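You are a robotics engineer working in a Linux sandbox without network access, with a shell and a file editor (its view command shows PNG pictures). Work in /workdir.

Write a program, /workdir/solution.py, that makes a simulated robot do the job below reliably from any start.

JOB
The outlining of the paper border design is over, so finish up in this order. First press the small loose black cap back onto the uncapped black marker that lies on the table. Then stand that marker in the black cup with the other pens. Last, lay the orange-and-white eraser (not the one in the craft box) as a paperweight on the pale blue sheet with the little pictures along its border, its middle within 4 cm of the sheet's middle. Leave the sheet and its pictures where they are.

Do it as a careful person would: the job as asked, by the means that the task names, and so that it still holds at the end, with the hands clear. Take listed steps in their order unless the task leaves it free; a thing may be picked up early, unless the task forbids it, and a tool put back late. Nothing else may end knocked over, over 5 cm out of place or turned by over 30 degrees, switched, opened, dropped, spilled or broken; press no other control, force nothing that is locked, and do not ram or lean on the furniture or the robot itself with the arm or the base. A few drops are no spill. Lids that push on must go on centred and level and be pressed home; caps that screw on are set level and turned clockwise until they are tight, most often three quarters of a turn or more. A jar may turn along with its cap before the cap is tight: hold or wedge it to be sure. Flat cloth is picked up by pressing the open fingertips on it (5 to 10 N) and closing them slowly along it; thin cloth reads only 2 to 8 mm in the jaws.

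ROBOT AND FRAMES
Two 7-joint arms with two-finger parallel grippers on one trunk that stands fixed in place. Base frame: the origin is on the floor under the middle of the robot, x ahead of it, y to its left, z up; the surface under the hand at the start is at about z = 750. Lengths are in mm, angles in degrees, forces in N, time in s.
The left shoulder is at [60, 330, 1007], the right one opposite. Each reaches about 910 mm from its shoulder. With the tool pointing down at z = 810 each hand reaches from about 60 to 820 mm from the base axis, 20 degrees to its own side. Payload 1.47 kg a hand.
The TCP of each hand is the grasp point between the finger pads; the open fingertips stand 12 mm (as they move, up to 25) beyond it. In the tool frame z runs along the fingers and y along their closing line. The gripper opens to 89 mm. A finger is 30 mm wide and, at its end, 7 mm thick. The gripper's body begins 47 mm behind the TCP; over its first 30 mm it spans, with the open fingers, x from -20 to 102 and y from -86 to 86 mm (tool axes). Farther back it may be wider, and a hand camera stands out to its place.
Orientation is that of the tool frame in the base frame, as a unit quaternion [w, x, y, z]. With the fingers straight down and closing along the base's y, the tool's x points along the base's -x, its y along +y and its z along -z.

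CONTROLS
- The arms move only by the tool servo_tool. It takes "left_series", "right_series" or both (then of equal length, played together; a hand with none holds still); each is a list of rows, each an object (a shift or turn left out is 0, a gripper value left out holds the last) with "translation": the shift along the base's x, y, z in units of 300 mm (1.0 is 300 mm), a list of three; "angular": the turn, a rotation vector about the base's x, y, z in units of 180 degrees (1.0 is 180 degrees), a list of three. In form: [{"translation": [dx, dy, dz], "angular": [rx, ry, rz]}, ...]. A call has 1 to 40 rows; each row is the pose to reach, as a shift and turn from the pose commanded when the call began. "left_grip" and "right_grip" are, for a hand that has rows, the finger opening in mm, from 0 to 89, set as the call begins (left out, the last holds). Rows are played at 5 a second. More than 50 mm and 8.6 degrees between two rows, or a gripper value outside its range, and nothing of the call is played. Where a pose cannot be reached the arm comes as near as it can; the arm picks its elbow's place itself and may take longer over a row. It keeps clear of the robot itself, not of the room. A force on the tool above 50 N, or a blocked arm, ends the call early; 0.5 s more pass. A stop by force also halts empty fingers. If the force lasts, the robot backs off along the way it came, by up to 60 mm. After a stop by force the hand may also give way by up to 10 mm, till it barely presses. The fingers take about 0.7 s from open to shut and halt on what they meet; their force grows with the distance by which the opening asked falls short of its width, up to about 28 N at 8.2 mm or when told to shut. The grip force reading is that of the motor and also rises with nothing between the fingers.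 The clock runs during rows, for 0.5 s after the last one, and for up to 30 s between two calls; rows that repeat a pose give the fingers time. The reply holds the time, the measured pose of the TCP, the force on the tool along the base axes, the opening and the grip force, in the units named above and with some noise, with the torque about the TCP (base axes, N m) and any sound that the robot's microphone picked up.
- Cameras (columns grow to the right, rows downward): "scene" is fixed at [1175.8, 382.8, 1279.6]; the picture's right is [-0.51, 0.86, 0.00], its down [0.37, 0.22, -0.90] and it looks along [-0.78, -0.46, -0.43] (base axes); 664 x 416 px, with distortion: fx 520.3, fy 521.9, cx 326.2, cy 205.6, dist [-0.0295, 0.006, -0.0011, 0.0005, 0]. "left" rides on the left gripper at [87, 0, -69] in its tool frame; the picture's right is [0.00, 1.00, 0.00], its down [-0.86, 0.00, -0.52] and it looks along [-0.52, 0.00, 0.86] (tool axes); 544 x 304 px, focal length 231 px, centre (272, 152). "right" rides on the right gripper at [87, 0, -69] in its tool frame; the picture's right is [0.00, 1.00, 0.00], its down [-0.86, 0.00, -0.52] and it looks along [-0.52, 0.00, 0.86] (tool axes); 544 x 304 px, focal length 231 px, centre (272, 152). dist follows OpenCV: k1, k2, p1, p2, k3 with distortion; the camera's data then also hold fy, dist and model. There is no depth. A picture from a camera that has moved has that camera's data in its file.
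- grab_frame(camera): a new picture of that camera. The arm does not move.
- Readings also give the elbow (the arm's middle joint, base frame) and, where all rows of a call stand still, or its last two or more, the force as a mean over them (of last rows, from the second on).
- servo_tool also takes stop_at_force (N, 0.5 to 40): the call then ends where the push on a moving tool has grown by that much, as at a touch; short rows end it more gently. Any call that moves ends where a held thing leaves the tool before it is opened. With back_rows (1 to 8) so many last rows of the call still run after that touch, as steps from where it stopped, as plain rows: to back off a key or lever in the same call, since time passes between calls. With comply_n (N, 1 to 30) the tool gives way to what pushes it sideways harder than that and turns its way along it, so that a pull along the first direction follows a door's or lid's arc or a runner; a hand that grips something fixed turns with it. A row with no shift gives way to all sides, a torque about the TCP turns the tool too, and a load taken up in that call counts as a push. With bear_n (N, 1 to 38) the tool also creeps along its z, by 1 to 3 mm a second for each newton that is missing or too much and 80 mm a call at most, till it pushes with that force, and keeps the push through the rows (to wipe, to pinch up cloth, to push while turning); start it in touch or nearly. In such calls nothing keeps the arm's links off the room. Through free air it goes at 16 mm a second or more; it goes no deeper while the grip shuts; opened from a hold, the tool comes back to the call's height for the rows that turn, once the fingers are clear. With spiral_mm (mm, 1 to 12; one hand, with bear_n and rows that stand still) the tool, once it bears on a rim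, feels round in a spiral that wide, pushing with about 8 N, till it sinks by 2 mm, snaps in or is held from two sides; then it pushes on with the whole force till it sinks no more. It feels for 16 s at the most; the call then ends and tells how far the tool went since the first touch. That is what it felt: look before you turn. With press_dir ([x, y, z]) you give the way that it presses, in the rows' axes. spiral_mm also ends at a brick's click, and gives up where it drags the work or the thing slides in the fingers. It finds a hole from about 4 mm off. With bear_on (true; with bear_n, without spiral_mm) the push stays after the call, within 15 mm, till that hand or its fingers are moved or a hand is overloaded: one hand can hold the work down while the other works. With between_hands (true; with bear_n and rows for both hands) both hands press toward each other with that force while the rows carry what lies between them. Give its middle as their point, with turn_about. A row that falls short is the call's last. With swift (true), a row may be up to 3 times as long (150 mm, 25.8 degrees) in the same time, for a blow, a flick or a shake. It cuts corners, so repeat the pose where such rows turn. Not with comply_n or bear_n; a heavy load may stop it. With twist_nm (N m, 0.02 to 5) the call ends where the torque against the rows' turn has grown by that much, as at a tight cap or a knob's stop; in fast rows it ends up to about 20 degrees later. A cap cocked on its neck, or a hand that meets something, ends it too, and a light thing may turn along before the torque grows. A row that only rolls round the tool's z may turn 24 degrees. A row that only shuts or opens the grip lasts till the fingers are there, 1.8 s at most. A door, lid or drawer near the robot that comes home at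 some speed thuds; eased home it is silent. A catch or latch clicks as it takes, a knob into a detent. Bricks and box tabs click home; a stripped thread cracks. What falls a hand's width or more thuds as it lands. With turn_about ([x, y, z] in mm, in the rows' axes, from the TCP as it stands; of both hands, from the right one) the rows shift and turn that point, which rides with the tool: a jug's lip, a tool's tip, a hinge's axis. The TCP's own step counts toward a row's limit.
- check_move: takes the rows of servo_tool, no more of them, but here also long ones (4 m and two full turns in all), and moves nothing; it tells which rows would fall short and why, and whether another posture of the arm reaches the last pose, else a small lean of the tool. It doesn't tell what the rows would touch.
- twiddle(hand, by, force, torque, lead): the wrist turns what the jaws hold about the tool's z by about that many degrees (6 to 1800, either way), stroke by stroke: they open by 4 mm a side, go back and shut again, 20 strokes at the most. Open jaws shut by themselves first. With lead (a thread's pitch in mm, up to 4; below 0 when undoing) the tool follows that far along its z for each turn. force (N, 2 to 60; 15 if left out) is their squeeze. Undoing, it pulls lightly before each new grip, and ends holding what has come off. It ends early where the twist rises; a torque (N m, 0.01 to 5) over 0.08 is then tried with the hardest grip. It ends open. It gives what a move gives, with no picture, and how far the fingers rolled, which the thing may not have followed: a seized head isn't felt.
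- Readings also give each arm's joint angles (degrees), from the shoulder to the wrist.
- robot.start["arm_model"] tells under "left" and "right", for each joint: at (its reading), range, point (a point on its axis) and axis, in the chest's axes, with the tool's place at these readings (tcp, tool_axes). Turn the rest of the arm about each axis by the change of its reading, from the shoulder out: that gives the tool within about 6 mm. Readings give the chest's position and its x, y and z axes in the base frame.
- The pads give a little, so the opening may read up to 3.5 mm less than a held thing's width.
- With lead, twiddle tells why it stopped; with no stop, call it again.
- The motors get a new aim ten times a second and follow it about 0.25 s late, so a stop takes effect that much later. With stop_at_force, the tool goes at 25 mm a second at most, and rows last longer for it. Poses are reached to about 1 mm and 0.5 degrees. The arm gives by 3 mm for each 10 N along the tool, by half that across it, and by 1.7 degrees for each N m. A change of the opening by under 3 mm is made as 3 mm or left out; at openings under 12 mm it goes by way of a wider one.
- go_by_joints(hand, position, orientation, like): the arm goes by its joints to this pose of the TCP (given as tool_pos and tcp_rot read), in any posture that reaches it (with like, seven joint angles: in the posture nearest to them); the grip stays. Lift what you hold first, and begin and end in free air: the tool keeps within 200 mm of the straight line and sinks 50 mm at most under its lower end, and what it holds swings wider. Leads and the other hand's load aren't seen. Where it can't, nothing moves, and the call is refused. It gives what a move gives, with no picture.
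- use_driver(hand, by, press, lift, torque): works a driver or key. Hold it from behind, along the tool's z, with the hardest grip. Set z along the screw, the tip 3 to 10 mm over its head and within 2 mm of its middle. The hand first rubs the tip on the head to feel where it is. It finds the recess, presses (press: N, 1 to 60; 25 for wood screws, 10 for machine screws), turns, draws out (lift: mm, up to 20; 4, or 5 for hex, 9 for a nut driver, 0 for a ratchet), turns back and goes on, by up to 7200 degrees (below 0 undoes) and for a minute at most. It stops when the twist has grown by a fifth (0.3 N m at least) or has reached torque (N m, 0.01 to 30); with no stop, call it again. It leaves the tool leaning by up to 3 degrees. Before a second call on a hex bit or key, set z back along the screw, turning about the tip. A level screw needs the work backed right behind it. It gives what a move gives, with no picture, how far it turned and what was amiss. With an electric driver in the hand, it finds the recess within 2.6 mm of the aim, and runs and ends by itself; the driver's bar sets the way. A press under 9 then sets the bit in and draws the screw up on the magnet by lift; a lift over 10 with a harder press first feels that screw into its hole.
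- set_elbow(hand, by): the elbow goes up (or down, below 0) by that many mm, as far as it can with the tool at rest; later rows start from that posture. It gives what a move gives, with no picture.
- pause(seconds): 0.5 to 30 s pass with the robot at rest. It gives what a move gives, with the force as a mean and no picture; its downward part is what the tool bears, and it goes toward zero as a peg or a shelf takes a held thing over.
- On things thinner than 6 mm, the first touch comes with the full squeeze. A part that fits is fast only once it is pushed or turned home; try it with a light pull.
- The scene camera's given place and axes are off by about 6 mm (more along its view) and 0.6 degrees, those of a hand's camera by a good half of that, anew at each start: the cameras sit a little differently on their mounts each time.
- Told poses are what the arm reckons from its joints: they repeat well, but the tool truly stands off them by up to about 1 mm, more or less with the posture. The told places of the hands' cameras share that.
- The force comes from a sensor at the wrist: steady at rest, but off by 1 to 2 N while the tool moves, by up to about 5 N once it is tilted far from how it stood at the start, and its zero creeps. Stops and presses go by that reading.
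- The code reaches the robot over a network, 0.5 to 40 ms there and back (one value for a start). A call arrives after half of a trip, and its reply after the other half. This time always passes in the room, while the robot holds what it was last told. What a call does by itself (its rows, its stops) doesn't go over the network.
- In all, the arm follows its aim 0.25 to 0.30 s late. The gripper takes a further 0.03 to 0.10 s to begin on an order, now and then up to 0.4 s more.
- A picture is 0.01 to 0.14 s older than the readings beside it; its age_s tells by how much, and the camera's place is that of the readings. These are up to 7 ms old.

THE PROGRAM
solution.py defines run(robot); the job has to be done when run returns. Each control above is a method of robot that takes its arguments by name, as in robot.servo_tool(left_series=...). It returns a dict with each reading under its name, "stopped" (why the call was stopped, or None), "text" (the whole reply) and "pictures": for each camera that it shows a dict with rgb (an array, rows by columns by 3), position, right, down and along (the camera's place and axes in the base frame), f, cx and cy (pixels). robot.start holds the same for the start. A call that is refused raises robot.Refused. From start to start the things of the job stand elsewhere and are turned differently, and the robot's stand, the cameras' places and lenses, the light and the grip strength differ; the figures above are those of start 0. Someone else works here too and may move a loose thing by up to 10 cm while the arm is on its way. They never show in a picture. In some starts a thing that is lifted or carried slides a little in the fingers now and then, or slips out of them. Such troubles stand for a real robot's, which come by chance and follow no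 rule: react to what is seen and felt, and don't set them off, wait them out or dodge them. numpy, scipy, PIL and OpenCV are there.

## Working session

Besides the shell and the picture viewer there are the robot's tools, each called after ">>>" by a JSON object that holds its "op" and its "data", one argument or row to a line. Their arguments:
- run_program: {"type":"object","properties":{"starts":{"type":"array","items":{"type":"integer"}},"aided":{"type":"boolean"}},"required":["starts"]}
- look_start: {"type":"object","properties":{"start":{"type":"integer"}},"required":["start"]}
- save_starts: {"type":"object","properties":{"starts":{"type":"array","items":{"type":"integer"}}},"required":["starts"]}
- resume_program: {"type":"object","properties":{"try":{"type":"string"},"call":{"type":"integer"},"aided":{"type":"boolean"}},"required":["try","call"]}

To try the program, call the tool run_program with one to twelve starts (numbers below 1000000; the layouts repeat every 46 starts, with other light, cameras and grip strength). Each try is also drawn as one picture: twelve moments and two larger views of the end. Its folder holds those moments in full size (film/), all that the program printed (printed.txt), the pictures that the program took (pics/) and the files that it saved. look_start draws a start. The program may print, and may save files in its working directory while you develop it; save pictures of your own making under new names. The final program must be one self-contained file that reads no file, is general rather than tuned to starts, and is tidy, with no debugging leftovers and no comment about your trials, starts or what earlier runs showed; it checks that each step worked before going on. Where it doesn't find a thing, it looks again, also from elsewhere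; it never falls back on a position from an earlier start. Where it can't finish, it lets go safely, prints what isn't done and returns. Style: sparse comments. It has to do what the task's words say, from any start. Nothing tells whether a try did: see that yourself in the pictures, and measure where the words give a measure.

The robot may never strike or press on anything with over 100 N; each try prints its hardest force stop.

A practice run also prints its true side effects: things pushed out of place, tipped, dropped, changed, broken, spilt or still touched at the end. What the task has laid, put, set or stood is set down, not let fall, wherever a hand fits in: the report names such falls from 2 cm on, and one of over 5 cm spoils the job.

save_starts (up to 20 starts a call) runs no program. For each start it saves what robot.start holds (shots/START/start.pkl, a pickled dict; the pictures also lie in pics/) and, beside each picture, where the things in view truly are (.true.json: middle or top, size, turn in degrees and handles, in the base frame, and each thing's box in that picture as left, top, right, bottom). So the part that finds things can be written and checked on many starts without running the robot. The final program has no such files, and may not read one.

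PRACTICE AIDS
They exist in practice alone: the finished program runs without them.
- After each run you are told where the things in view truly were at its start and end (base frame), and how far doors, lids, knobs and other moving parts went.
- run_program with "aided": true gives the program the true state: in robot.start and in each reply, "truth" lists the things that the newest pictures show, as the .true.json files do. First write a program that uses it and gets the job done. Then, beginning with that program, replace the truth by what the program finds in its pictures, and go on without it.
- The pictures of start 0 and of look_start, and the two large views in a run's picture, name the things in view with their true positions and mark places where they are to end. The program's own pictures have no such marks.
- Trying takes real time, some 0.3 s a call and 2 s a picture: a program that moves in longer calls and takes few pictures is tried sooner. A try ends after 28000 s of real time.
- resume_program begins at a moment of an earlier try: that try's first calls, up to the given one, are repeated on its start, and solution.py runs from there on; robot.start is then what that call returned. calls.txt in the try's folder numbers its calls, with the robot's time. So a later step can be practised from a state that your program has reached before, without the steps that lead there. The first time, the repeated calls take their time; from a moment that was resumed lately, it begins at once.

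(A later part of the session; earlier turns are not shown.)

>>> {"op": "run_program", "data": {
  "starts": [16036,17043,18009,19019,20031,21029]
}}

```text
start 16036: the program ran to its end; ended at 401 s after 262 calls; force stops 0; side effects: none; picture: runs/045_start16036/film.png
truly, at the start (base frame, mm): permanent marker middle [387.0, 230.0, 756.0], turned 90.0 degrees; pen cup middle [507.0, -195.0, 796.0], turned 48.0 degrees; eraser middle [264.0, -123.0, 756.0], turned -64.0 degrees; border sheet middle [787.0, -106.0, 750.0], its own corners [[904.0, -238.0, 750.0], [886.0, 41.0, 750.0], [670.0, 26.0, 750.0], [688.0, -252.0, 750.0]], 100% lying open; felt pen cap middle [470.0, -175.0, 894.0], turned -134.0 degrees; felt pen cap middle [467.0, -194.0, 886.0], turned -83.0 degrees; felt pen cap middle [483.0, -161.0, 888.0], turned 177.0 degrees; gel pen cap middle [503.0, -155.0, 882.0], turned 129.0 degrees; whiteboard marker cap middle [494.0, -207.0, 871.0], turned -14.0 degrees; ballpoint pen cap middle [520.0, -157.0, 876.0], turned 85.0 degrees; paint marker cap middle [510.0, -213.0, 864.0], turned 82.0 degrees; highlighter cap middle [523.0, -199.0, 848.0], turned -163.0 degrees; felt pen middle [479.0, -180.0, 830.0], turned -134.0 degrees; felt pen middle [475.0, -195.0, 826.0], turned -83.0 degrees; felt pen middle [489.0, -169.0, 827.0], turned 177.0 degrees; permanent marker cap middle [400.0, 50.0, 767.0], turned 90.0 degrees
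truly, at the end (base frame, mm): permanent marker middle [506.0, -188.0, 821.0], turned -30.0 degrees; pen cup middle [507.0, -195.0, 796.0], turned 48.0 degrees; eraser middle [789.0, -110.0, 756.0], turned 180.0 degrees; border sheet middle [787.0, -106.0, 750.0], its own corners [[904.0, -238.0, 750.0], [886.0, 40.0, 750.0], [671.0, 27.0, 750.0], [688.0, -252.0, 750.0]], 100% lying open; felt pen cap middle [467.0, -194.0, 886.0], turned -83.0 degrees; paint marker cap middle [520.0, -226.0, 864.0], turned 82.0 degrees; whiteboard marker cap middle [494.0, -207.0, 871.0], turned -14.0 degrees; felt pen cap middle [470.0, -175.0, 894.0], turned -134.0 degrees; permanent marker cap middle [506.0, -188.0, 877.0], turned -5.0 degrees; felt pen cap middle [483.0, -161.0, 888.0], turned 177.0 degrees; highlighter cap middle [523.0, -199.0, 848.0], turned -163.0 degrees; rubber roller middle [534.0, 384.0, 762.0], turned 98.0 degrees; gel pen cap middle [503.0, -155.0, 882.0], turned 129.0 degrees; felt pen middle [475.0, -195.0, 826.0], turned -83.0 degrees; paint marker middle [515.0, -220.0, 815.0], turned 82.0 degrees; whiteboard marker middle [494.0, -207.0, 818.0], turned -14.0 degrees
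truly, parts that move: roller drum turns from 0 (shut) to 360 (open) degrees: 0.6 at the start, 0.6 to 0.6 on the way, 0.6 at the end; binder clip jaw turns from 0 (shut) to 35 (open) degrees: -0 at the start, -0 to -0 on the way, -0 at the end; binder clip jaw turns from 0 (shut) to 35 (open) degrees: -0 at the start, -0 to -0 on the way, -0 at the end; binder clip jaw turns from 0 (shut) to 35 (open) degrees: -0 at the start, -0 to -0 on the way, -0 at the end; box latch turns from 0 (shut) to 128 (open) degrees: 128 at the start, 128 to 128 on the way, 128 at the end; binder clip jaw turns from 0 (shut) to 35 (open) degrees: -0 at the start, -0 to -0 on the way, -0 at the end; binder clip jaw turns from 0 (shut) to 35 (open) degrees: -0 at the start, -0 to -0 on the way, -0 at the end
Trying again: the fingers did not get round the marker.
Trying again: the cap slipped out of the fingers.
Trying again: the marker has slid in the fingers.
Trying again: the marker has shifted too far in the fingers.
Trying again: the marker slipped out of the fingers.
Trying again: the eraser slipped out of the fingers.
Done.

start 17043: the program ran to its end; ended at 246 s after 159 calls; force stops 0; side effects: none; picture: runs/045_start17043/film.png
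truly, at the start (base frame, mm): permanent marker middle [387.0, 230.0, 756.0], turned 90.0 degrees; pen cup middle [484.0, 49.0, 796.0], turned 65.0 degrees; eraser middle [268.0, -100.0, 756.0], turned -120.0 degrees; border sheet middle [787.0, -106.0, 750.0], its own corners [[904.0, -238.0, 750.0], [886.0, 41.0, 750.0], [670.0, 26.0, 750.0], [688.0, -252.0, 750.0]], 100% lying open; felt pen cap middle [451.0, 74.0, 888.0], turned -165.0 degrees; gel pen cap middle [468.0, 86.0, 882.0], turned 147.0 degrees; felt pen cap middle [443.0, 57.0, 894.0], turned -116.0 degrees; ballpoint pen cap middle [485.0, 89.0, 876.0], turned 103.0 degrees; felt pen cap middle [445.0, 37.0, 886.0], turned -65.0 degrees; whiteboard marker cap middle [475.0, 33.0, 871.0], turned 3.0 degrees; paint marker cap middle [492.0, 33.0, 864.0], turned 100.0 degrees; pencil middle [500.0, 79.0, 840.0], turned 55.0 degrees; highlighter cap middle [500.0, 50.0, 848.0], turned -146.0 degrees; felt pen middle [459.0, 69.0, 827.0], turned -165.0 degrees; gel pen middle [471.0, 78.0, 824.0], turned 147.0 degrees; felt pen middle [452.0, 55.0, 830.0], turned -116.0 degrees
truly, at the end (base frame, mm): pen cup middle [484.0, 49.0, 796.0], turned 65.0 degrees; eraser middle [788.0, -108.0, 756.0], turned -76.0 degrees; border sheet middle [787.0, -106.0, 750.0], its own corners [[904.0, -238.0, 750.0], [885.0, 41.0, 750.0], [670.0, 26.0, 750.0], [688.0, -252.0, 750.0]], 100% lying open; roller drum middle [525.0, 450.0, 766.0], turned to 0.6 degrees (shut 0.0, open 360.0); rubber roller middle [534.0, 384.0, 762.0], turned 98.0 degrees; camera cut-out middle [634.0, 415.0, 750.0], its own corners [[642.0, 393.0, 750.0], [651.0, 430.0, 751.0], [629.0, 436.0, 751.0], [620.0, 399.0, 750.0]], 100%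 lying open; gel pen cap middle [468.0, 86.0, 882.0], turned 147.0 degrees; ballpoint pen cap middle [485.0, 89.0, 876.0], turned 103.0 degrees; felt pen cap middle [451.0, 74.0, 888.0], turned -165.0 degrees; plant cut-out middle [649.0, 365.0, 750.0], its own corners [[670.0, 366.0, 750.0], [666.0, 377.0, 750.0], [633.0, 373.0, 751.0], [641.0, 348.0, 750.0]], 100% lying open; envelope cut-out middle [635.0, 304.0, 750.0], its own corners [[648.0, 277.0, 750.0], [655.0, 328.0, 751.0], [622.0, 333.0, 751.0], [615.0, 281.0, 750.0]], 100% lying open; lined note slip middle [525.0, 605.0, 750.0], its own corners [[557.0, 538.0, 750.0], [568.0, 665.0, 750.0], [493.0, 672.0, 750.0], [482.0, 545.0, 750.0]], 100% lying open; paper burnisher middle [615.0, 550.0, 753.0], turned 102.0 degrees; felt pen cap middle [443.0, 57.0, 894.0], turned -116.0 degrees; permanent marker cap middle [481.0, 55.0, 877.0], turned -35.0 degrees; pencil middle [500.0, 79.0, 840.0], turned 55.0 degrees
truly, parts that move: roller drum turns from 0 (shut) to 360 (open) degrees: 0.6 at the start, 0.6 to 0.6 on the way, 0.6 at the end; box latch turns from 0 (shut) to 128 (open) degrees: 128 at the start, 128 to 128 on the way, 128 at the end; binder clip jaw turns from 0 (shut) to 35 (open) degrees: -0 at the start, -0 to -0 on the way, -0 at the end; binder clip jaw turns from 0 (shut) to 35 (open) degrees: -0 at the start, -0 to -0 on the way, -0 at the end; binder clip jaw turns from 0 (shut) to 35 (open) degrees: -0 at the start, -0 to -0 on the way, -0 at the end; glue stick wheel turns from 0 (shut) to 2880 (open) degrees: -0 at the start, -0 to -0 on the way, -0 at the end; glue stick wheel turns from 0 (shut) to 2880 (open) degrees: -0 at the start, -0 to -0 on the way, -0 at the end; box lid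 turns from 0 (shut) to 188 (open) degrees: 188 at the start, 188 to 188 on the way, 188 at the end
Done.

start 18009: the program ran to its end; ended at 229 s after 140 calls; force stops 0; side effects: none; picture: runs/045_start18009/film.png
truly, at the start (base frame, mm): permanent marker middle [387.0, 230.0, 756.0], turned 90.0 degrees; pen cup middle [484.0, 49.0, 796.0], turned 65.0 degrees; eraser middle [268.0, -100.0, 756.0], turned -120.0 degrees; border sheet middle [787.0, -105.0, 750.0], its own corners [[904.0, -237.0, 750.0], [885.0, 41.0, 750.0], [670.0, 27.0, 750.0], [689.0, -252.0, 750.0]], 100% lying open; felt pen cap middle [451.0, 74.0, 888.0], turned -165.0 degrees; gel pen cap middle [468.0, 86.0, 882.0], turned 147.0 degrees; felt pen cap middle [443.0, 57.0, 894.0], turned -116.0 degrees; ballpoint pen cap middle [485.0, 89.0, 876.0], turned 103.0 degrees; felt pen cap middle [445.0, 38.0, 886.0], turned -65.0 degrees; whiteboard marker cap middle [475.0, 34.0, 871.0], turned 3.0 degrees; paint marker cap middle [492.0, 33.0, 864.0], turned 100.0 degrees; pencil middle [500.0, 80.0, 840.0], turned 55.0 degrees; highlighter cap middle [500.0, 51.0, 848.0], turned -145.0 degrees; felt pen middle [459.0, 69.0, 827.0], turned -165.0 degrees; gel pen middle [471.0, 78.0, 824.0], turned 147.0 degrees; felt pen middle [452.0, 55.0, 830.0], turned -116.0 degrees
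truly, at the end (base frame, mm): permanent marker middle [482.0, 55.0, 821.0], turned 42.0 degrees; pen cup middle [484.0, 49.0, 796.0], turned 65.0 degrees; eraser middle [788.0, -105.0, 756.0], turned -76.0 degrees; border sheet middle [787.0, -105.0, 750.0], its own corners [[904.0, -237.0, 750.0], [885.0, 41.0, 750.0], [670.0, 27.0, 750.0], [689.0, -252.0, 750.0]], 100% lying open; roller drum middle [525.0, 450.0, 766.0], turned to 0.6 degrees (shut 0.0, open 360.0); rubber roller middle [534.0, 384.0, 762.0], turned 98.0 degrees; camera cut-out middle [634.0, 415.0, 750.0], its own corners [[642.0, 394.0, 750.0], [651.0, 431.0, 751.0], [629.0, 436.0, 751.0], [620.0, 399.0, 750.0]], 100% lying open; gel pen cap middle [468.0, 86.0, 882.0], turned 147.0 degrees; ballpoint pen cap middle [485.0, 89.0, 876.0], turned 103.0 degrees; felt pen cap middle [451.0, 74.0, 888.0], turned -165.0 degrees; plant cut-out middle [649.0, 365.0, 750.0], its own corners [[670.0, 366.0, 750.0], [666.0, 377.0, 750.0], [633.0, 374.0, 751.0], [641.0, 348.0, 750.0]], 100% lying open; envelope cut-out middle [635.0, 305.0, 750.0], its own corners [[648.0, 277.0, 750.0], [655.0, 329.0, 751.0], [622.0, 334.0, 751.0], [615.0, 281.0, 750.0]], 100% lying open; lined note slip middle [525.0, 605.0, 750.0], its own corners [[557.0, 539.0, 750.0], [568.0, 665.0, 750.0], [492.0, 672.0, 750.0], [481.0, 545.0, 750.0]], 100% lying open; paper burnisher middle [615.0, 550.0, 753.0], turned 102.0 degrees; felt pen cap middle [443.0, 57.0, 894.0], turned -116.0 degrees; permanent marker cap middle [482.0, 55.0, 877.0], turned -34.0 degrees
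truly, parts that move: roller drum turns from 0 (shut) to 360 (open) degrees: 0.6 at the start, 0.6 to 0.6 on the way, 0.6 at the end; box latch turns from 0 (shut) to 128 (open) degrees: 128 at the start, 128 to 128 on the way, 128 at the end; binder clip jaw turns from 0 (shut) to 35 (open) degrees: -0 at the start, -0 to -0 on the way, -0 at the end; binder clip jaw turns from 0 (shut) to 35 (open) degrees: -0 at the start, -0 to -0 on the way, -0 at the end
Done.

start 19019: the program ran to its end; ended at 224 s after 156 calls; force stops 0; side effects: none; picture: runs/045_start19019/film.png
truly, at the start (base frame, mm): permanent marker middle [387.0, 280.0, 756.0], turned 90.0 degrees; pen cup middle [588.0, -149.0, 796.0], turned 107.0 degrees; eraser middle [399.0, -79.0, 756.0], turned 82.0 degrees; border sheet middle [787.0, -55.0, 750.0], its own corners [[904.0, -187.0, 750.0], [885.0, 91.0, 750.0], [670.0, 77.0, 750.0], [689.0, -202.0, 750.0]], 100% lying open; felt pen cap middle [547.0, -152.0, 888.0], turned -123.0 degrees; felt pen cap middle [552.0, -170.0, 894.0], turned -74.0 degrees; gel pen cap middle [551.0, -132.0, 882.0], turned -171.0 degrees; ballpoint pen cap middle [562.0, -119.0, 876.0], turned 145.0 degrees; felt pen cap middle [567.0, -183.0, 886.0], turned -23.0 degrees; permanent marker cap middle [400.0, 100.0, 767.0], turned 90.0 degrees; whiteboard marker cap middle [592.0, -166.0, 871.0], turned 45.0 degrees; paint marker cap middle [605.0, -155.0, 864.0], turned 142.0 degrees; highlighter cap middle [599.0, -137.0, 848.0], turned -103.0 degrees; pencil middle [579.0, -115.0, 840.0], turned 97.0 degrees; felt pen middle [556.0, -151.0, 827.0], turned -123.0 degrees; felt pen middle [560.0, -166.0, 830.0], turned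 -74.0 degrees
truly, at the end (base frame, mm): permanent marker middle [583.0, -148.0, 821.0], turned 19.0 degrees; pen cup middle [588.0, -149.0, 796.0], turned 107.0 degrees; eraser middle [780.0, -55.0, 756.0], turned 15.0 degrees; border sheet middle [787.0, -56.0, 750.0], its own corners [[904.0, -188.0, 750.0], [886.0, 91.0, 750.0], [670.0, 77.0, 750.0], [688.0, -202.0, 750.0]], 100% lying open; felt pen cap middle [552.0, -170.0, 894.0], turned -74.0 degrees; felt pen cap middle [566.0, -183.0, 886.0], turned -23.0 degrees; felt pen cap middle [547.0, -152.0, 888.0], turned -123.0 degrees; whiteboard marker cap middle [592.0, -166.0, 871.0], turned 45.0 degrees; gel pen cap middle [551.0, -132.0, 882.0], turned -171.0 degrees; permanent marker cap middle [583.0, -148.0, 877.0], turned 62.0 degrees; felt pen middle [560.0, -165.0, 830.0], turned -74.0 degrees; felt pen middle [572.0, -176.0, 826.0], turned -23.0 degrees; paint marker cap middle [605.0, -155.0, 864.0], turned 142.0 degrees; ballpoint pen cap middle [562.0, -119.0, 876.0], turned 145.0 degrees; felt pen middle [556.0, -151.0, 827.0], turned -123.0 degrees; whiteboard marker middle [592.0, -166.0, 818.0], turned 45.0 degrees
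truly, parts that move: roller drum turns from 0 (shut) to 360 (open) degrees: 0.6 at the start, 0.6 to 0.6 on the way, 0.6 at the end; binder clip jaw turns from 0 (shut) to 35 (open) degrees: -0 at the start, -0 to -0 on the way, -0 at the end; binder clip jaw turns from 0 (shut) to 35 (open) degrees: -0 at the start, -0 to -0 on the way, -0 at the end; binder clip jaw turns from 0 (shut) to 35 (open) degrees: -0 at the start, -0 to -0 on the way, -0 at the end; binder clip jaw turns from 0 (shut) to 35 (open) degrees: -0 at the start, -0 to -0 on the way, -0 at the end; box latch turns from 0 (shut) to 128 (open) degrees: 128 at the start, 128 to 128 on the way, 128 at the end; binder clip jaw turns from 0 (shut) to 35 (open) degrees: -0 at the start, -0 to -0 on the way, -0 at the end
Done.

start 20031: the program ran to its end; ended at 187 s after 121 calls; force stops 0; side effects: none; picture: runs/045_start20031/film.png
truly, at the start (base frame, mm): permanent marker middle [387.0, 280.0, 756.0], turned 90.0 degrees; pen cup middle [588.0, -149.0, 796.0], turned 107.0 degrees; eraser middle [399.0, -79.0, 756.0], turned 82.0 degrees; border sheet middle [787.0, -55.0, 750.0], its own corners [[904.0, -187.0, 750.0], [885.0, 91.0, 750.0], [670.0, 77.0, 750.0], [689.0, -202.0, 750.0]], 100% lying open; felt pen cap middle [552.0, -170.0, 894.0], turned -74.0 degrees; felt pen cap middle [547.0, -152.0, 888.0], turned -123.0 degrees; felt pen cap middle [567.0, -183.0, 886.0], turned -23.0 degrees; gel pen cap middle [551.0, -132.0, 882.0], turned -171.0 degrees; ballpoint pen cap middle [562.0, -119.0, 876.0], turned 145.0 degrees; whiteboard marker cap middle [592.0, -166.0, 871.0], turned 45.0 degrees; paint marker cap middle [605.0, -155.0, 864.0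], turned 142.0 degrees; felt pen middle [560.0, -166.0, 830.0], turned -74.0 degrees; felt pen middle [556.0, -151.0, 827.0], turned -123.0 degrees; highlighter cap middle [599.0, -137.0, 848.0], turned -103.0 degrees; pencil middle [579.0, -115.0, 840.0], turned 97.0 degrees; felt pen middle [572.0, -176.0, 826.0], turned -23.0 degrees
truly, at the end (base frame, mm): permanent marker middle [582.0, -147.0, 821.0], turned 17.0 degrees; pen cup middle [588.0, -149.0, 796.0], turned 107.0 degrees; eraser middle [777.0, -52.0, 756.0], turned 15.0 degrees; border sheet middle [787.0, -55.0, 750.0], its own corners [[904.0, -187.0, 750.0], [885.0, 91.0, 750.0], [670.0, 77.0, 750.0], [689.0, -202.0, 750.0]], 100% lying open; rubber roller middle [534.0, 434.0, 762.0], turned 98.0 degrees; felt pen cap middle [552.0, -170.0, 894.0], turned -74.0 degrees; felt pen cap middle [567.0, -183.0, 886.0], turned -23.0 degrees; roller drum middle [525.0, 500.0, 766.0], turned to 0.6 degrees (shut 0.0, open 360.0); felt pen cap middle [547.0, -152.0, 888.0], turned -123.0 degrees; whiteboard marker cap middle [592.0, -166.0, 871.0], turned 45.0 degrees; gel pen cap middle [551.0, -132.0, 882.0], turned -171.0 degrees; permanent marker cap middle [582.0, -147.0, 877.0], turned 54.0 degrees; felt pen middle [560.0, -165.0, 830.0], turned -74.0 degrees; felt pen middle [572.0, -176.0, 826.0], turned -23.0 degrees; paint marker cap middle [605.0, -155.0, 864.0], turned 142.0 degrees; ballpoint pen cap middle [562.0, -119.0, 876.0], turned 145.0 degrees
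truly, parts that move: roller drum turns from 0 (shut) to 360 (open) degrees: 0.6 at the start, 0.6 to 0.6 on the way, 0.6 at the end; box latch turns from 0 (shut) to 128 (open) degrees: 128 at the start, 128 to 128 on the way, 128 at the end; binder clip jaw turns from 0 (shut) to 35 (open) degrees: -0 at the start, -0 to -0 on the way, -0 at the end; binder clip jaw turns from 0 (shut) to 35 (open) degrees: -0 at the start, -0 to -0 on the way, -0 at the end
Done.

start 21029: the program ran to its end; ended at 219 s after 148 calls; force stops 0; side effects: none; picture: runs/045_start21029/film.png
truly, at the start (base frame, mm): permanent marker middle [437.0, 180.0, 756.0], turned 90.0 degrees; pen cup middle [595.0, -218.0, 796.0], turned 72.0 degrees; eraser middle [388.0, -132.0, 756.0], turned 96.0 degrees; border sheet middle [837.0, -155.0, 750.0], its own corners [[954.0, -287.0, 750.0], [936.0, -9.0, 750.0], [720.0, -23.0, 750.0], [739.0, -302.0, 750.0]], 100% lying open; felt pen cap middle [553.0, -215.0, 894.0], turned -109.0 degrees; felt pen cap middle [558.0, -234.0, 886.0], turned -59.0 degrees; felt pen cap middle [559.0, -197.0, 888.0], turned -159.0 degrees; gel pen cap middle [575.0, -183.0, 882.0], turned 154.0 degrees; whiteboard marker cap middle [588.0, -234.0, 871.0], turned 10.0 degrees; ballpoint pen cap middle [591.0, -178.0, 876.0], turned 109.0 degrees; paint marker cap middle [605.0, -233.0, 864.0], turned 106.0 degrees; felt pen middle [563.0, -216.0, 830.0], turned -109.0 degrees; felt pen middle [566.0, -231.0, 826.0], turned -59.0 degrees; felt pen middle [567.0, -201.0, 827.0], turned -159.0 degrees; highlighter cap middle [611.0, -214.0, 848.0], turned -139.0 degrees; gel pen middle [579.0, -190.0, 824.0], turned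 154.0 degrees
truly, at the end (base frame, mm): permanent marker middle [590.0, -214.0, 821.0], turned 13.0 degrees; pen cup middle [595.0, -218.0, 796.0], turned 72.0 degrees; eraser middle [838.0, -155.0, 756.0], turned 0.0 degrees; border sheet middle [837.0, -155.0, 750.0], its own corners [[954.0, -287.0, 750.0], [936.0, -9.0, 750.0], [720.0, -23.0, 750.0], [739.0, -302.0, 750.0]], 100% lying open; felt pen cap middle [558.0, -233.0, 886.0], turned -58.0 degrees; felt pen cap middle [553.0, -214.0, 894.0], turned -109.0 degrees; whiteboard marker cap middle [588.0, -234.0, 871.0], turned 11.0 degrees; felt pen cap middle [559.0, -197.0, 888.0], turned -159.0 degrees; permanent marker cap middle [590.0, -214.0, 877.0], turned 65.0 degrees; paint marker cap middle [605.0, -233.0, 864.0], turned 107.0 degrees; gel pen cap middle [575.0, -183.0, 882.0], turned 154.0 degrees; felt pen middle [566.0, -231.0, 826.0], turned -58.0 degrees; felt pen middle [563.0, -215.0, 830.0], turned -109.0 degrees; ballpoint pen cap middle [591.0, -178.0, 876.0], turned 109.0 degrees; highlighter cap middle [611.0, -214.0, 848.0], turned -139.0 degrees; whiteboard marker middle [588.0, -234.0, 818.0], turned 11.0 degrees
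truly, parts that move: roller drum turns from 0 (shut) to 360 (open) degrees: 0.6 at the start, 0.6 to 0.6 on the way, 0.6 at the end; binder clip jaw turns from 0 (shut) to 35 (open) degrees: -0 at the start, -0 to -0 on the way, -0 at the end; binder clip jaw turns from 0 (shut) to 35 (open) degrees: -0 at the start, -0 to -0 on the way, -0 at the end; box latch turns from 0 (shut) to 128 (open) degrees: 128 at the start, 128 to 128 on the way, 128 at the end; binder clip jaw turns from 0 (shut) to 35 (open) degrees: -0 at the start, -0 to -0 on the way, -0 at the end; binder clip jaw turns from 0 (shut) to 35 (open) degrees: -0 at the start, -0 to -0 on the way, -0 at the end; binder clip jaw turns from 0 (shut) to 35 (open) degrees: -0 at the start, -0 to -0 on the way, -0 at the end
Done.
```

```bash
python3 -c "print([(n,n%46) for n in (22035,23006,24018,25051,26023,27046)])"
```

```text
[(22035, 1), (23006, 6), (24018, 6), (25051, 27), (26023, 33), (27046, 44)]
```

>>> {"op": "run_program", "data": {
  "starts": [22035,23006,24028,25051,26023,27046]
}}

```text
start 22035: the program ran to its end; ended at 198 s after 134 calls; force stops 0; side effects: none; picture: runs/046_start22035/film.png
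truly, at the start (base frame, mm): permanent marker middle [387.0, 280.0, 756.0], turned 90.0 degrees; pen cup middle [659.0, -108.0, 796.0], turned 166.0 degrees; eraser middle [509.0, 52.0, 756.0], turned 57.0 degrees; border sheet middle [787.0, -55.0, 750.0], its own corners [[904.0, -187.0, 750.0], [885.0, 91.0, 750.0], [670.0, 77.0, 750.0], [689.0, -202.0, 750.0]], 100% lying open; ballpoint pen cap middle [619.0, -115.0, 876.0], turned -156.0 degrees; gel pen cap middle [626.0, -132.0, 882.0], turned -112.0 degrees; felt pen cap middle [642.0, -145.0, 888.0], turned -64.0 degrees; felt pen cap middle [655.0, -149.0, 894.0], turned -15.0 degrees; felt pen cap middle [665.0, -147.0, 886.0], turned 36.0 degrees; pencil middle [626.0, -98.0, 840.0], turned 156.0 degrees; highlighter cap middle [654.0, -92.0, 848.0], turned -44.0 degrees; whiteboard marker cap middle [676.0, -113.0, 871.0], turned 105.0 degrees; paint marker cap middle [673.0, -96.0, 864.0], turned -159.0 degrees; felt pen middle [646.0, -137.0, 827.0], turned -64.0 degrees; felt pen middle [657.0, -140.0, 830.0], turned -15.0 degrees; permanent marker cap middle [400.0, 100.0, 767.0], turned 90.0 degrees
truly, at the end (base frame, mm): pen cup middle [659.0, -108.0, 796.0], turned 166.0 degrees; eraser middle [787.0, -48.0, 756.0], turned -45.0 degrees; border sheet middle [787.0, -55.0, 750.0], its own corners [[904.0, -187.0, 750.0], [885.0, 91.0, 750.0], [670.0, 77.0, 750.0], [689.0, -202.0, 750.0]], 100% lying open; rubber roller middle [534.0, 434.0, 762.0], turned 98.0 degrees; roller drum middle [525.0, 500.0, 766.0], turned to 0.6 degrees (shut 0.0, open 360.0); envelope cut-out middle [635.0, 355.0, 750.0], its own corners [[648.0, 327.0, 750.0], [655.0, 379.0, 751.0], [622.0, 384.0, 751.0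], [615.0, 331.0, 750.0]], 100% lying open; camera cut-out middle [634.0, 465.0, 750.0], its own corners [[642.0, 444.0, 750.0], [651.0, 481.0, 751.0], [629.0, 486.0, 751.0], [620.0, 449.0, 750.0]], 100% lying open; plant cut-out middle [649.0, 415.0, 750.0], its own corners [[670.0, 416.0, 750.0], [666.0, 427.0, 750.0], [633.0, 424.0, 751.0], [641.0, 398.0, 750.0]], 100% lying open; felt pen cap middle [643.0, -145.0, 888.0], turned -64.0 degrees; gel pen cap middle [627.0, -133.0, 882.0], turned -112.0 degrees; felt pen cap middle [656.0, -149.0, 894.0], turned -15.0 degrees; lamp cut-out middle [626.0, 275.0, 750.0], its own corners [[635.0, 248.0, 750.0], [638.0, 279.0, 750.0], [608.0, 286.0, 750.0], [621.0, 250.0, 750.0]], 100% lying open; felt pen cap middle [666.0, -147.0, 886.0], turned 36.0 degrees; ballpoint pen cap middle [620.0, -114.0, 876.0], turned -156.0 degrees; paper burnisher middle [615.0, 600.0, 753.0], turned 102.0 degrees; lined note slip middle [525.0, 655.0, 750.0], its own corners [[557.0, 589.0, 750.0], [568.0, 715.0, 750.0], [492.0, 722.0, 750.0], [481.0, 595.0, 750.0]], 100% lying open
truly, parts that move: roller drum turns from 0 (shut) to 360 (open) degrees: 0.6 at the start, 0.6 to 0.6 on the way, 0.6 at the end; binder clip jaw turns from 0 (shut) to 35 (open) degrees: -0 at the start, -0 to -0 on the way, -0 at the end; binder clip jaw turns from 0 (shut) to 35 (open) degrees: -0 at the start, -0 to -0 on the way, -0 at the end; binder clip jaw turns from 0 (shut) to 35 (open) degrees: -0 at the start, -0 to -0 on the way, -0 at the end; binder clip jaw turns from 0 (shut) to 35 (open) degrees: -0 at the start, -0 to -0 on the way, -0 at the end; box latch turns from 0 (shut) to 128 (open) degrees: 128 at the start, 128 to 128 on the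 way, 128 at the end; binder clip jaw turns from 0 (shut) to 35 (open) degrees: -0 at the start, -0 to -0 on the way, -0 at the end
Done.

start 23006: the program ran to its end; ended at 187 s after 128 calls; force stops 0; side effects: none; picture: runs/046_start23006/film.png
truly, at the start (base frame, mm): permanent marker middle [387.0, 230.0, 756.0], turned 90.0 degrees; pen cup middle [592.0, 16.0, 796.0], turned -142.0 degrees; eraser middle [468.0, 117.0, 756.0], turned 32.0 degrees; border sheet middle [787.0, -105.0, 750.0], its own corners [[904.0, -237.0, 750.0], [885.0, 41.0, 750.0], [670.0, 27.0, 750.0], [689.0, -252.0, 750.0]], 100% lying open; ballpoint pen cap middle [573.0, -19.0, 876.0], turned -104.0 degrees; gel pen cap middle [590.0, -24.0, 882.0], turned -60.0 degrees; felt pen cap middle [610.0, -21.0, 888.0], turned -12.0 degrees; felt pen cap middle [625.0, -10.0, 894.0], turned 37.0 degrees; pencil middle [564.0, -4.0, 840.0], turned -152.0 degrees; highlighter cap middle [577.0, 22.0, 848.0], turned 8.0 degrees; paint marker cap middle [592.0, 34.0, 864.0], turned -107.0 degrees; whiteboard marker cap middle [607.0, 26.0, 871.0], turned 157.0 degrees; felt pen cap middle [632.0, 9.0, 886.0], turned 88.0 degrees; ballpoint pen middle [577.0, -12.0, 821.0], turned -104.0 degrees; permanent marker cap middle [400.0, 50.0, 767.0], turned 90.0 degrees; gel pen middle [590.0, -15.0, 824.0], turned -60.0 degrees
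truly, at the end (base frame, mm): permanent marker middle [595.0, 10.0, 821.0], turned 29.0 degrees; pen cup middle [592.0, 16.0, 796.0], turned -142.0 degrees; eraser middle [787.0, -106.0, 756.0], turned 15.0 degrees; border sheet middle [787.0, -105.0, 750.0], its own corners [[904.0, -237.0, 750.0], [885.0, 41.0, 750.0], [670.0, 27.0, 750.0], [689.0, -252.0, 750.0]], 100% lying open; roller drum middle [525.0, 450.0, 766.0], turned to 0.6 degrees (shut 0.0, open 360.0); rubber roller middle [534.0, 384.0, 762.0], turned 98.0 degrees; camera cut-out middle [634.0, 415.0, 750.0], its own corners [[642.0, 394.0, 750.0], [651.0, 431.0, 751.0], [629.0, 436.0, 751.0], [620.0, 399.0, 750.0]], 100% lying open; plant cut-out middle [649.0, 365.0, 750.0], its own corners [[670.0, 366.0, 750.0], [666.0, 377.0, 750.0], [633.0, 374.0, 751.0], [641.0, 348.0, 750.0]], 100% lying open; envelope cut-out middle [635.0, 305.0, 750.0], its own corners [[648.0, 277.0, 750.0], [655.0, 329.0, 751.0], [622.0, 334.0, 751.0], [615.0, 281.0, 750.0]], 100% lying open; lined note slip middle [525.0, 605.0, 750.0], its own corners [[557.0, 539.0, 750.0], [568.0, 665.0, 750.0], [492.0, 672.0, 750.0], [481.0, 545.0, 750.0]], 100% lying open; paper burnisher middle [615.0, 550.0, 753.0], turned 102.0 degrees; lamp cut-out middle [626.0, 225.0, 750.0], its own corners [[636.0, 198.0, 750.0], [638.0, 229.0, 750.0], [608.0, 236.0, 750.0], [621.0, 200.0, 750.0]], 100% lying open; clock cut-out middle [701.0, 427.0, 750.0], its own corners [[711.0, 410.0, 750.0], [719.0, 432.0, 751.0], [691.0, 443.0, 751.0], [684.0, 418.0, 750.0]], 100% lying open; shoe cut-out middle [715.0, 371.0, 750.0], its own corners [[730.0, 359.0, 750.0], [713.0, 395.0, 751.0], [703.0, 362.0, 750.0], [711.0, 349.0, 750.0]], 100%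 lying open; rubber stamp middle [510.0, 735.0, 789.0], turned 105.0 degrees; cap cut-out middle [759.0, 406.0, 750.0], its own corners [[768.0, 389.0, 750.0], [766.0, 429.0, 751.0], [746.0, 402.0, 750.0], [752.0, 392.0, 750.0]], 100% lying open
truly, parts that move: roller drum turns from 0 (shut) to 360 (open) degrees: 0.6 at the start, 0.6 to 0.6 on the way, 0.6 at the end; box latch turns from 0 (shut) to 128 (open) degrees: 128 at the start, 128 to 128 on the way, 128 at the end; binder clip jaw turns from 0 (shut) to 35 (open) degrees: -0 at the start, -0 to -0 on the way, -0 at the end; binder clip jaw turns from 0 (shut) to 35 (open) degrees: -0 at the start, -0 to -0 on the way, -0 at the end; binder clip jaw turns from 0 (shut) to 35 (open) degrees: -0 at the start, -0 to -0 on the way, -0 at the end; binder clip jaw turns from 0 (shut) to 35 (open) degrees: -0 at the start, -0 to -0 on the way, -0 at the end
Done.

start 24028: the program ran to its end; ended at 194 s after 129 calls; force stops 0; side effects: none; picture: runs/046_start24028/film.png
truly, at the start (base frame, mm): permanent marker middle [437.0, 230.0, 756.0], turned 90.0 degrees; pen cup middle [547.0, -90.0, 796.0], turned -16.0 degrees; eraser middle [563.0, 30.0, 756.0], turned -128.0 degrees; border sheet middle [837.0, -105.0, 750.0], its own corners [[954.0, -237.0, 750.0], [935.0, 41.0, 750.0], [720.0, 27.0, 750.0], [739.0, -252.0, 750.0]], 100% lying open; whiteboard marker cap middle [530.0, -83.0, 871.0], turned -78.0 degrees; paint marker cap middle [532.0, -100.0, 864.0], turned 18.0 degrees; felt pen cap middle [530.0, -53.0, 886.0], turned -147.0 degrees; felt pen cap middle [549.0, -48.0, 894.0], turned 162.0 degrees; felt pen cap middle [567.0, -54.0, 888.0],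 turned 113.0 degrees; highlighter cap middle [551.0, -106.0, 848.0], turned 133.0 degrees; gel pen cap middle [581.0, -68.0, 882.0], turned 65.0 degrees; ballpoint pen cap middle [587.0, -85.0, 876.0], turned 21.0 degrees; pencil middle [580.0, -101.0, 840.0], turned -27.0 degrees; paint marker middle [532.0, -100.0, 815.0], turned 18.0 degrees; whiteboard marker middle [530.0, -83.0, 818.0], turned -78.0 degrees; felt pen middle [533.0, -61.0, 826.0], turned -147.0 degrees
truly, at the end (base frame, mm): permanent marker middle [552.0, -85.0, 821.0], turned 27.0 degrees; pen cup middle [547.0, -90.0, 796.0], turned -16.0 degrees; eraser middle [838.0, -106.0, 756.0], turned -45.0 degrees; border sheet middle [837.0, -105.0, 750.0], its own corners [[954.0, -238.0, 750.0], [936.0, 41.0, 750.0], [720.0, 27.0, 750.0], [739.0, -252.0, 750.0]], 100% lying open; rubber roller middle [584.0, 384.0, 762.0], turned 98.0 degrees; paint marker cap middle [532.0, -100.0, 864.0], turned 18.0 degrees; highlighter cap middle [551.0, -106.0, 848.0], turned 133.0 degrees; whiteboard marker cap middle [530.0, -83.0, 871.0], turned -78.0 degrees; permanent marker cap middle [552.0, -85.0, 877.0], turned 72.0 degrees; ballpoint pen cap middle [587.0, -85.0, 876.0], turned 21.0 degrees; pencil middle [580.0, -101.0, 840.0], turned -27.0 degrees; felt pen cap middle [530.0, -53.0, 886.0], turned -147.0 degrees; paint marker middle [532.0, -100.0, 815.0], turned 18.0 degrees; gel pen cap middle [581.0, -68.0, 882.0], turned 65.0 degrees; felt pen cap middle [549.0, -48.0, 894.0], turned 162.0 degrees; felt pen cap middle [567.0, -54.0, 888.0], turned 113.0 degrees
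truly, parts that move: box latch turns from 0 (shut) to 128 (open) degrees: 128 at the start, 128 to 128 on the way, 128 at the end; binder clip jaw turns from 0 (shut) to 35 (open) degrees: -0 at the start, -0 to -0 on the way, -0 at the end; binder clip jaw turns from 0 (shut) to 35 (open) degrees: -0 at the start, -0 to -0 on the way, -0 at the end; binder clip jaw turns from 0 (shut) to 35 (open) degrees: -0 at the start, -0 to -0 on the way, -0 at the end
Done.

start 25051: the program ran to its end; ended at 206 s after 135 calls; force stops 0; side effects: none; picture: runs/046_start25051/film.png
truly, at the start (base frame, mm): permanent marker middle [387.0, 230.0, 756.0], turned 90.0 degrees; pen cup middle [635.0, -109.0, 796.0], turned 172.0 degrees; eraser middle [559.0, -221.0, 756.0], turned -51.0 degrees; border sheet middle [787.0, -106.0, 750.0], its own corners [[904.0, -238.0, 750.0], [886.0, 41.0, 750.0], [670.0, 26.0, 750.0], [688.0, -252.0, 750.0]], 100% lying open; ballpoint pen cap middle [597.0, -120.0, 876.0], turned -150.0 degrees; gel pen cap middle [605.0, -135.0, 882.0], turned -106.0 degrees; felt pen cap middle [621.0, -148.0, 888.0], turned -58.0 degrees; felt pen cap middle [639.0, -151.0, 894.0], turned -9.0 degrees; felt pen cap middle [657.0, -142.0, 886.0], turned 42.0 degrees; pencil middle [601.0, -103.0, 840.0], turned 162.0 degrees; whiteboard marker cap middle [653.0, -113.0, 871.0], turned 111.0 degrees; highlighter cap middle [629.0, -94.0, 848.0], turned -38.0 degrees; paint marker cap middle [648.0, -96.0, 864.0], turned -153.0 degrees; permanent marker cap middle [400.0, 50.0, 767.0], turned 90.0 degrees; gel pen middle [611.0, -130.0, 824.0], turned -106.0 degrees; felt pen middle [624.0, -139.0, 827.0], turned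 -58.0 degrees
truly, at the end (base frame, mm): permanent marker middle [632.0, -114.0, 821.0], turned -36.0 degrees; pen cup middle [635.0, -109.0, 796.0], turned 172.0 degrees; eraser middle [787.0, -105.0, 756.0], turned -120.0 degrees; border sheet middle [787.0, -106.0, 750.0], its own corners [[904.0, -238.0, 750.0], [886.0, 41.0, 750.0], [670.0, 26.0, 750.0], [688.0, -252.0, 750.0]], 100% lying open; roller drum middle [525.0, 450.0, 766.0], turned to 0.6 degrees (shut 0.0, open 360.0); rubber roller middle [534.0, 384.0, 762.0], turned 98.0 degrees; felt pen cap middle [621.0, -148.0, 888.0], turned -58.0 degrees; camera cut-out middle [634.0, 415.0, 750.0], its own corners [[642.0, 393.0, 750.0], [651.0, 430.0, 751.0], [629.0, 436.0, 751.0], [620.0, 399.0, 750.0]], 100% lying open; gel pen cap middle [605.0, -135.0, 882.0], turned -106.0 degrees; felt pen cap middle [639.0, -151.0, 894.0], turned -9.0 degrees; plant cut-out middle [649.0, 365.0, 750.0], its own corners [[670.0, 366.0, 750.0], [666.0, 377.0, 750.0], [633.0, 373.0, 751.0], [641.0, 348.0, 750.0]], 100% lying open; ballpoint pen cap middle [597.0, -120.0, 876.0], turned -150.0 degrees; envelope cut-out middle [635.0, 304.0, 750.0], its own corners [[648.0, 277.0, 750.0], [655.0, 328.0, 751.0], [622.0, 333.0, 751.0], [615.0, 281.0, 750.0]], 100% lying open; lined note slip middle [525.0, 605.0, 750.0], its own corners [[557.0, 538.0, 750.0], [568.0, 665.0, 750.0], [493.0, 672.0, 750.0], [482.0, 545.0, 750.0]], 100% lying open; paper burnisher middle [615.0, 550.0, 753.0], turned 102.0 degrees; felt pen cap middle [657.0, -142.0, 886.0], turned 42.0 degrees
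truly, parts that move: roller drum turns from 0 (shut) to 360 (open) degrees: 0.6 at the start, 0.6 to 0.6 on the way, 0.6 at the end; binder clip jaw turns from 0 (shut) to 35 (open) degrees: -0 at the start, -0 to -0 on the way, -0 at the end; binder clip jaw turns from 0 (shut) to 35 (open) degrees: -0 at the start, -0 to -0 on the way, -0 at the end; binder clip jaw turns from 0 (shut) to 35 (open) degrees: -0 at the start, -0 to -0 on the way, -0 at the end; box latch turns from 0 (shut) to 128 (open) degrees: 128 at the start, 128 to 128 on the way, 128 at the end
Trying again: the fingers did not get round the marker.
Done.

start 26023: the program ran to its end; ended at 235 s after 158 calls; force stops 0; side effects: none; picture: runs/046_start26023/film.png
truly, at the start (base frame, mm): permanent marker middle [387.0, 180.0, 756.0], turned 90.0 degrees; pen cup middle [482.0, 8.0, 796.0], turned 13.0 degrees; eraser middle [665.0, -170.0, 756.0], turned 126.0 degrees; border sheet middle [787.0, -155.0, 750.0], its own corners [[904.0, -287.0, 750.0], [886.0, -9.0, 750.0], [670.0, -23.0, 750.0], [689.0, -302.0, 750.0]], 100% lying open; felt pen cap middle [464.0, 46.0, 894.0], turned -169.0 degrees; felt pen cap middle [449.0, 32.0, 886.0], turned -118.0 degrees; felt pen cap middle [482.0, 49.0, 888.0], turned 142.0 degrees; gel pen cap middle [501.0, 43.0, 882.0], turned 95.0 degrees; whiteboard marker cap middle [464.0, 6.0, 871.0], turned -49.0 degrees; ballpoint pen cap middle [514.0, 32.0, 876.0], turned 50.0 degrees; paint marker cap middle [474.0, -8.0, 864.0], turned 47.0 degrees; highlighter cap middle [493.0, -4.0, 848.0], turned 162.0 degrees; felt pen middle [467.0, 37.0, 830.0], turned -169.0 degrees; felt pen middle [456.0, 26.0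, 826.0], turned -118.0 degrees; felt pen middle [482.0, 40.0, 827.0], turned 142.0 degrees; pencil middle [516.0, 14.0, 840.0], turned 2.0 degrees
truly, at the end (base frame, mm): permanent marker middle [485.0, 15.0, 821.0], turned 38.0 degrees; pen cup middle [482.0, 8.0, 796.0], turned 13.0 degrees; eraser middle [787.0, -156.0, 756.0], turned -165.0 degrees; border sheet middle [787.0, -156.0, 750.0], its own corners [[904.0, -288.0, 750.0], [886.0, -9.0, 750.0], [670.0, -23.0, 750.0], [689.0, -302.0, 750.0]], 100% lying open; roller drum middle [525.0, 400.0, 766.0], turned to 0.6 degrees (shut 0.0, open 360.0); rubber roller middle [534.0, 334.0, 762.0], turned 98.0 degrees; envelope cut-out middle [635.0, 255.0, 750.0], its own corners [[648.0, 227.0, 750.0], [655.0, 279.0, 751.0], [622.0, 284.0, 751.0], [615.0, 231.0, 750.0]], 100% lying open; felt pen cap middle [464.0, 46.0, 894.0], turned -169.0 degrees; felt pen cap middle [482.0, 49.0, 888.0], turned 142.0 degrees; gel pen cap middle [501.0, 43.0, 882.0], turned 95.0 degrees; felt pen cap middle [449.0, 32.0, 886.0], turned -118.0 degrees; ballpoint pen cap middle [514.0, 32.0, 876.0], turned 50.0 degrees; lamp cut-out middle [626.0, 175.0, 750.0], its own corners [[636.0, 148.0, 750.0], [638.0, 179.0, 750.0], [608.0, 186.0, 750.0], [621.0, 150.0, 750.0]], 100% lying open; permanent marker cap middle [485.0, 15.0, 877.0], turned -28.0 degrees; backpack cut-out middle [722.0, -287.0, 751.0], its own corners [[753.0, -298.0, 750.0], [734.0, -271.0, 751.0], [699.0, -275.0, 751.0], [694.0, -302.0, 751.0]], 100% lying open; felt pen middle [467.0, 37.0, 830.0], turned -169.0 degrees
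truly, parts that move: roller drum turns from 0 (shut) to 360 (open) degrees: 0.6 at the start, 0.6 to 0.6 on the way, 0.6 at the end; box latch turns from 0 (shut) to 128 (open) degrees: 128 at the start, 128 to 128 on the way, 128 at the end; binder clip jaw turns from 0 (shut) to 35 (open) degrees: -0 at the start, -0 to -0 on the way, -0 at the end; binder clip jaw turns from 0 (shut) to 35 (open) degrees: -0 at the start, -0 to -0 on the way, -0 at the end; binder clip jaw turns from 0 (shut) to 35 (open) degrees: -0 at the start, -0 to -0 on the way, -0 at the end; binder clip jaw turns from 0 (shut) to 35 (open) degrees: -0 at the start, -0 to -0 on the way, -0 at the end; binder clip jaw turns from 0 (shut) to 35 (open) degrees: -0 at the start, -0 to -0 on the way, -0 at the end
Done.

start 27046: the program ran to its end; ended at 203 s after 149 calls; force stops 0; side effects: none; picture: runs/046_start27046/film.png
truly, at the start (base frame, mm): permanent marker middle [437.0, 230.0, 756.0], turned 90.0 degrees; pen cup middle [593.0, 202.0, 796.0], turned 3.0 degrees; eraser middle [477.0, 115.0, 756.0], turned 35.0 degrees; border sheet middle [837.0, -105.0, 750.0], its own corners [[954.0, -237.0, 750.0], [935.0, 41.0, 750.0], [720.0, 27.0, 750.0], [739.0, -252.0, 750.0]], 100% lying open; felt pen cap middle [565.0, 231.0, 886.0], turned -128.0 degrees; felt pen cap middle [581.0, 242.0, 894.0], turned -178.0 degrees; whiteboard marker cap middle [575.0, 203.0, 871.0], turned -59.0 degrees; paint marker cap middle [583.0, 187.0, 864.0], turned 37.0 degrees; felt pen cap middle [599.0, 243.0, 888.0], turned 132.0 degrees; gel pen cap middle [618.0, 234.0, 882.0], turned 85.0 degrees; highlighter cap middle [602.0, 188.0, 848.0], turned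 152.0 degrees; ballpoint pen cap middle [629.0, 220.0, 876.0], turned 40.0 degrees; felt pen middle [570.0, 224.0, 826.0], turned -128.0 degrees; felt pen middle [583.0, 233.0, 830.0], turned -178.0 degrees; whiteboard marker middle [575.0, 203.0, 818.0], turned -59.0 degrees; permanent marker cap middle [450.0, 50.0, 767.0], turned 90.0 degrees
truly, at the end (base frame, mm): permanent marker middle [594.0, 208.0, 821.0], turned -119.0 degrees; pen cup middle [593.0, 202.0, 796.0], turned 3.0 degrees; eraser middle [838.0, -106.0, 756.0], turned 16.0 degrees; border sheet middle [840.0, -114.0, 750.0], its own corners [[963.0, -241.0, 750.0], [932.0, 36.0, 750.0], [717.0, 12.0, 750.0], [749.0, -265.0, 750.0]], 100% lying open; felt pen cap middle [581.0, 242.0, 894.0], turned -178.0 degrees; felt pen cap middle [565.0, 231.0, 886.0], turned -127.0 degrees; felt pen cap middle [599.0, 243.0, 888.0], turned 132.0 degrees; gel pen cap middle [618.0, 234.0, 882.0], turned 85.0 degrees; whiteboard marker cap middle [575.0, 203.0, 871.0], turned -59.0 degrees; permanent marker cap middle [593.0, 208.0, 877.0], turned 92.0 degrees; roller drum middle [575.0, 450.0, 766.0], turned to 0.6 degrees (shut 0.0, open 360.0); paint marker cap middle [583.0, 187.0, 864.0], turned 37.0 degrees; rubber roller middle [584.0, 384.0, 762.0], turned 98.0 degrees; felt pen middle [598.0, 234.0, 827.0], turned 132.0 degrees; highlighter cap middle [602.0, 188.0, 848.0], turned 152.0 degrees; whiteboard marker middle [575.0, 203.0, 818.0], turned -59.0 degrees
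truly, parts that move: roller drum turns from 0 (shut) to 360 (open) degrees: 0.6 at the start, 0.6 to 0.6 on the way, 0.6 at the end; box latch turns from 0 (shut) to 128 (open) degrees: 128 at the start, 128 to 128 on the way, 128 at the end; binder clip jaw turns from 0 (shut) to 35 (open) degrees: -0 at the start, -0 to -0 on the way, -0 at the end; binder clip jaw turns from 0 (shut) to 35 (open) degrees: -0 at the start, -0 to -0 on the way, -0 at the end
Trying again: the marker slipped out of the fingers.
Trying again: the marker slipped out of the fingers.
Done.
```

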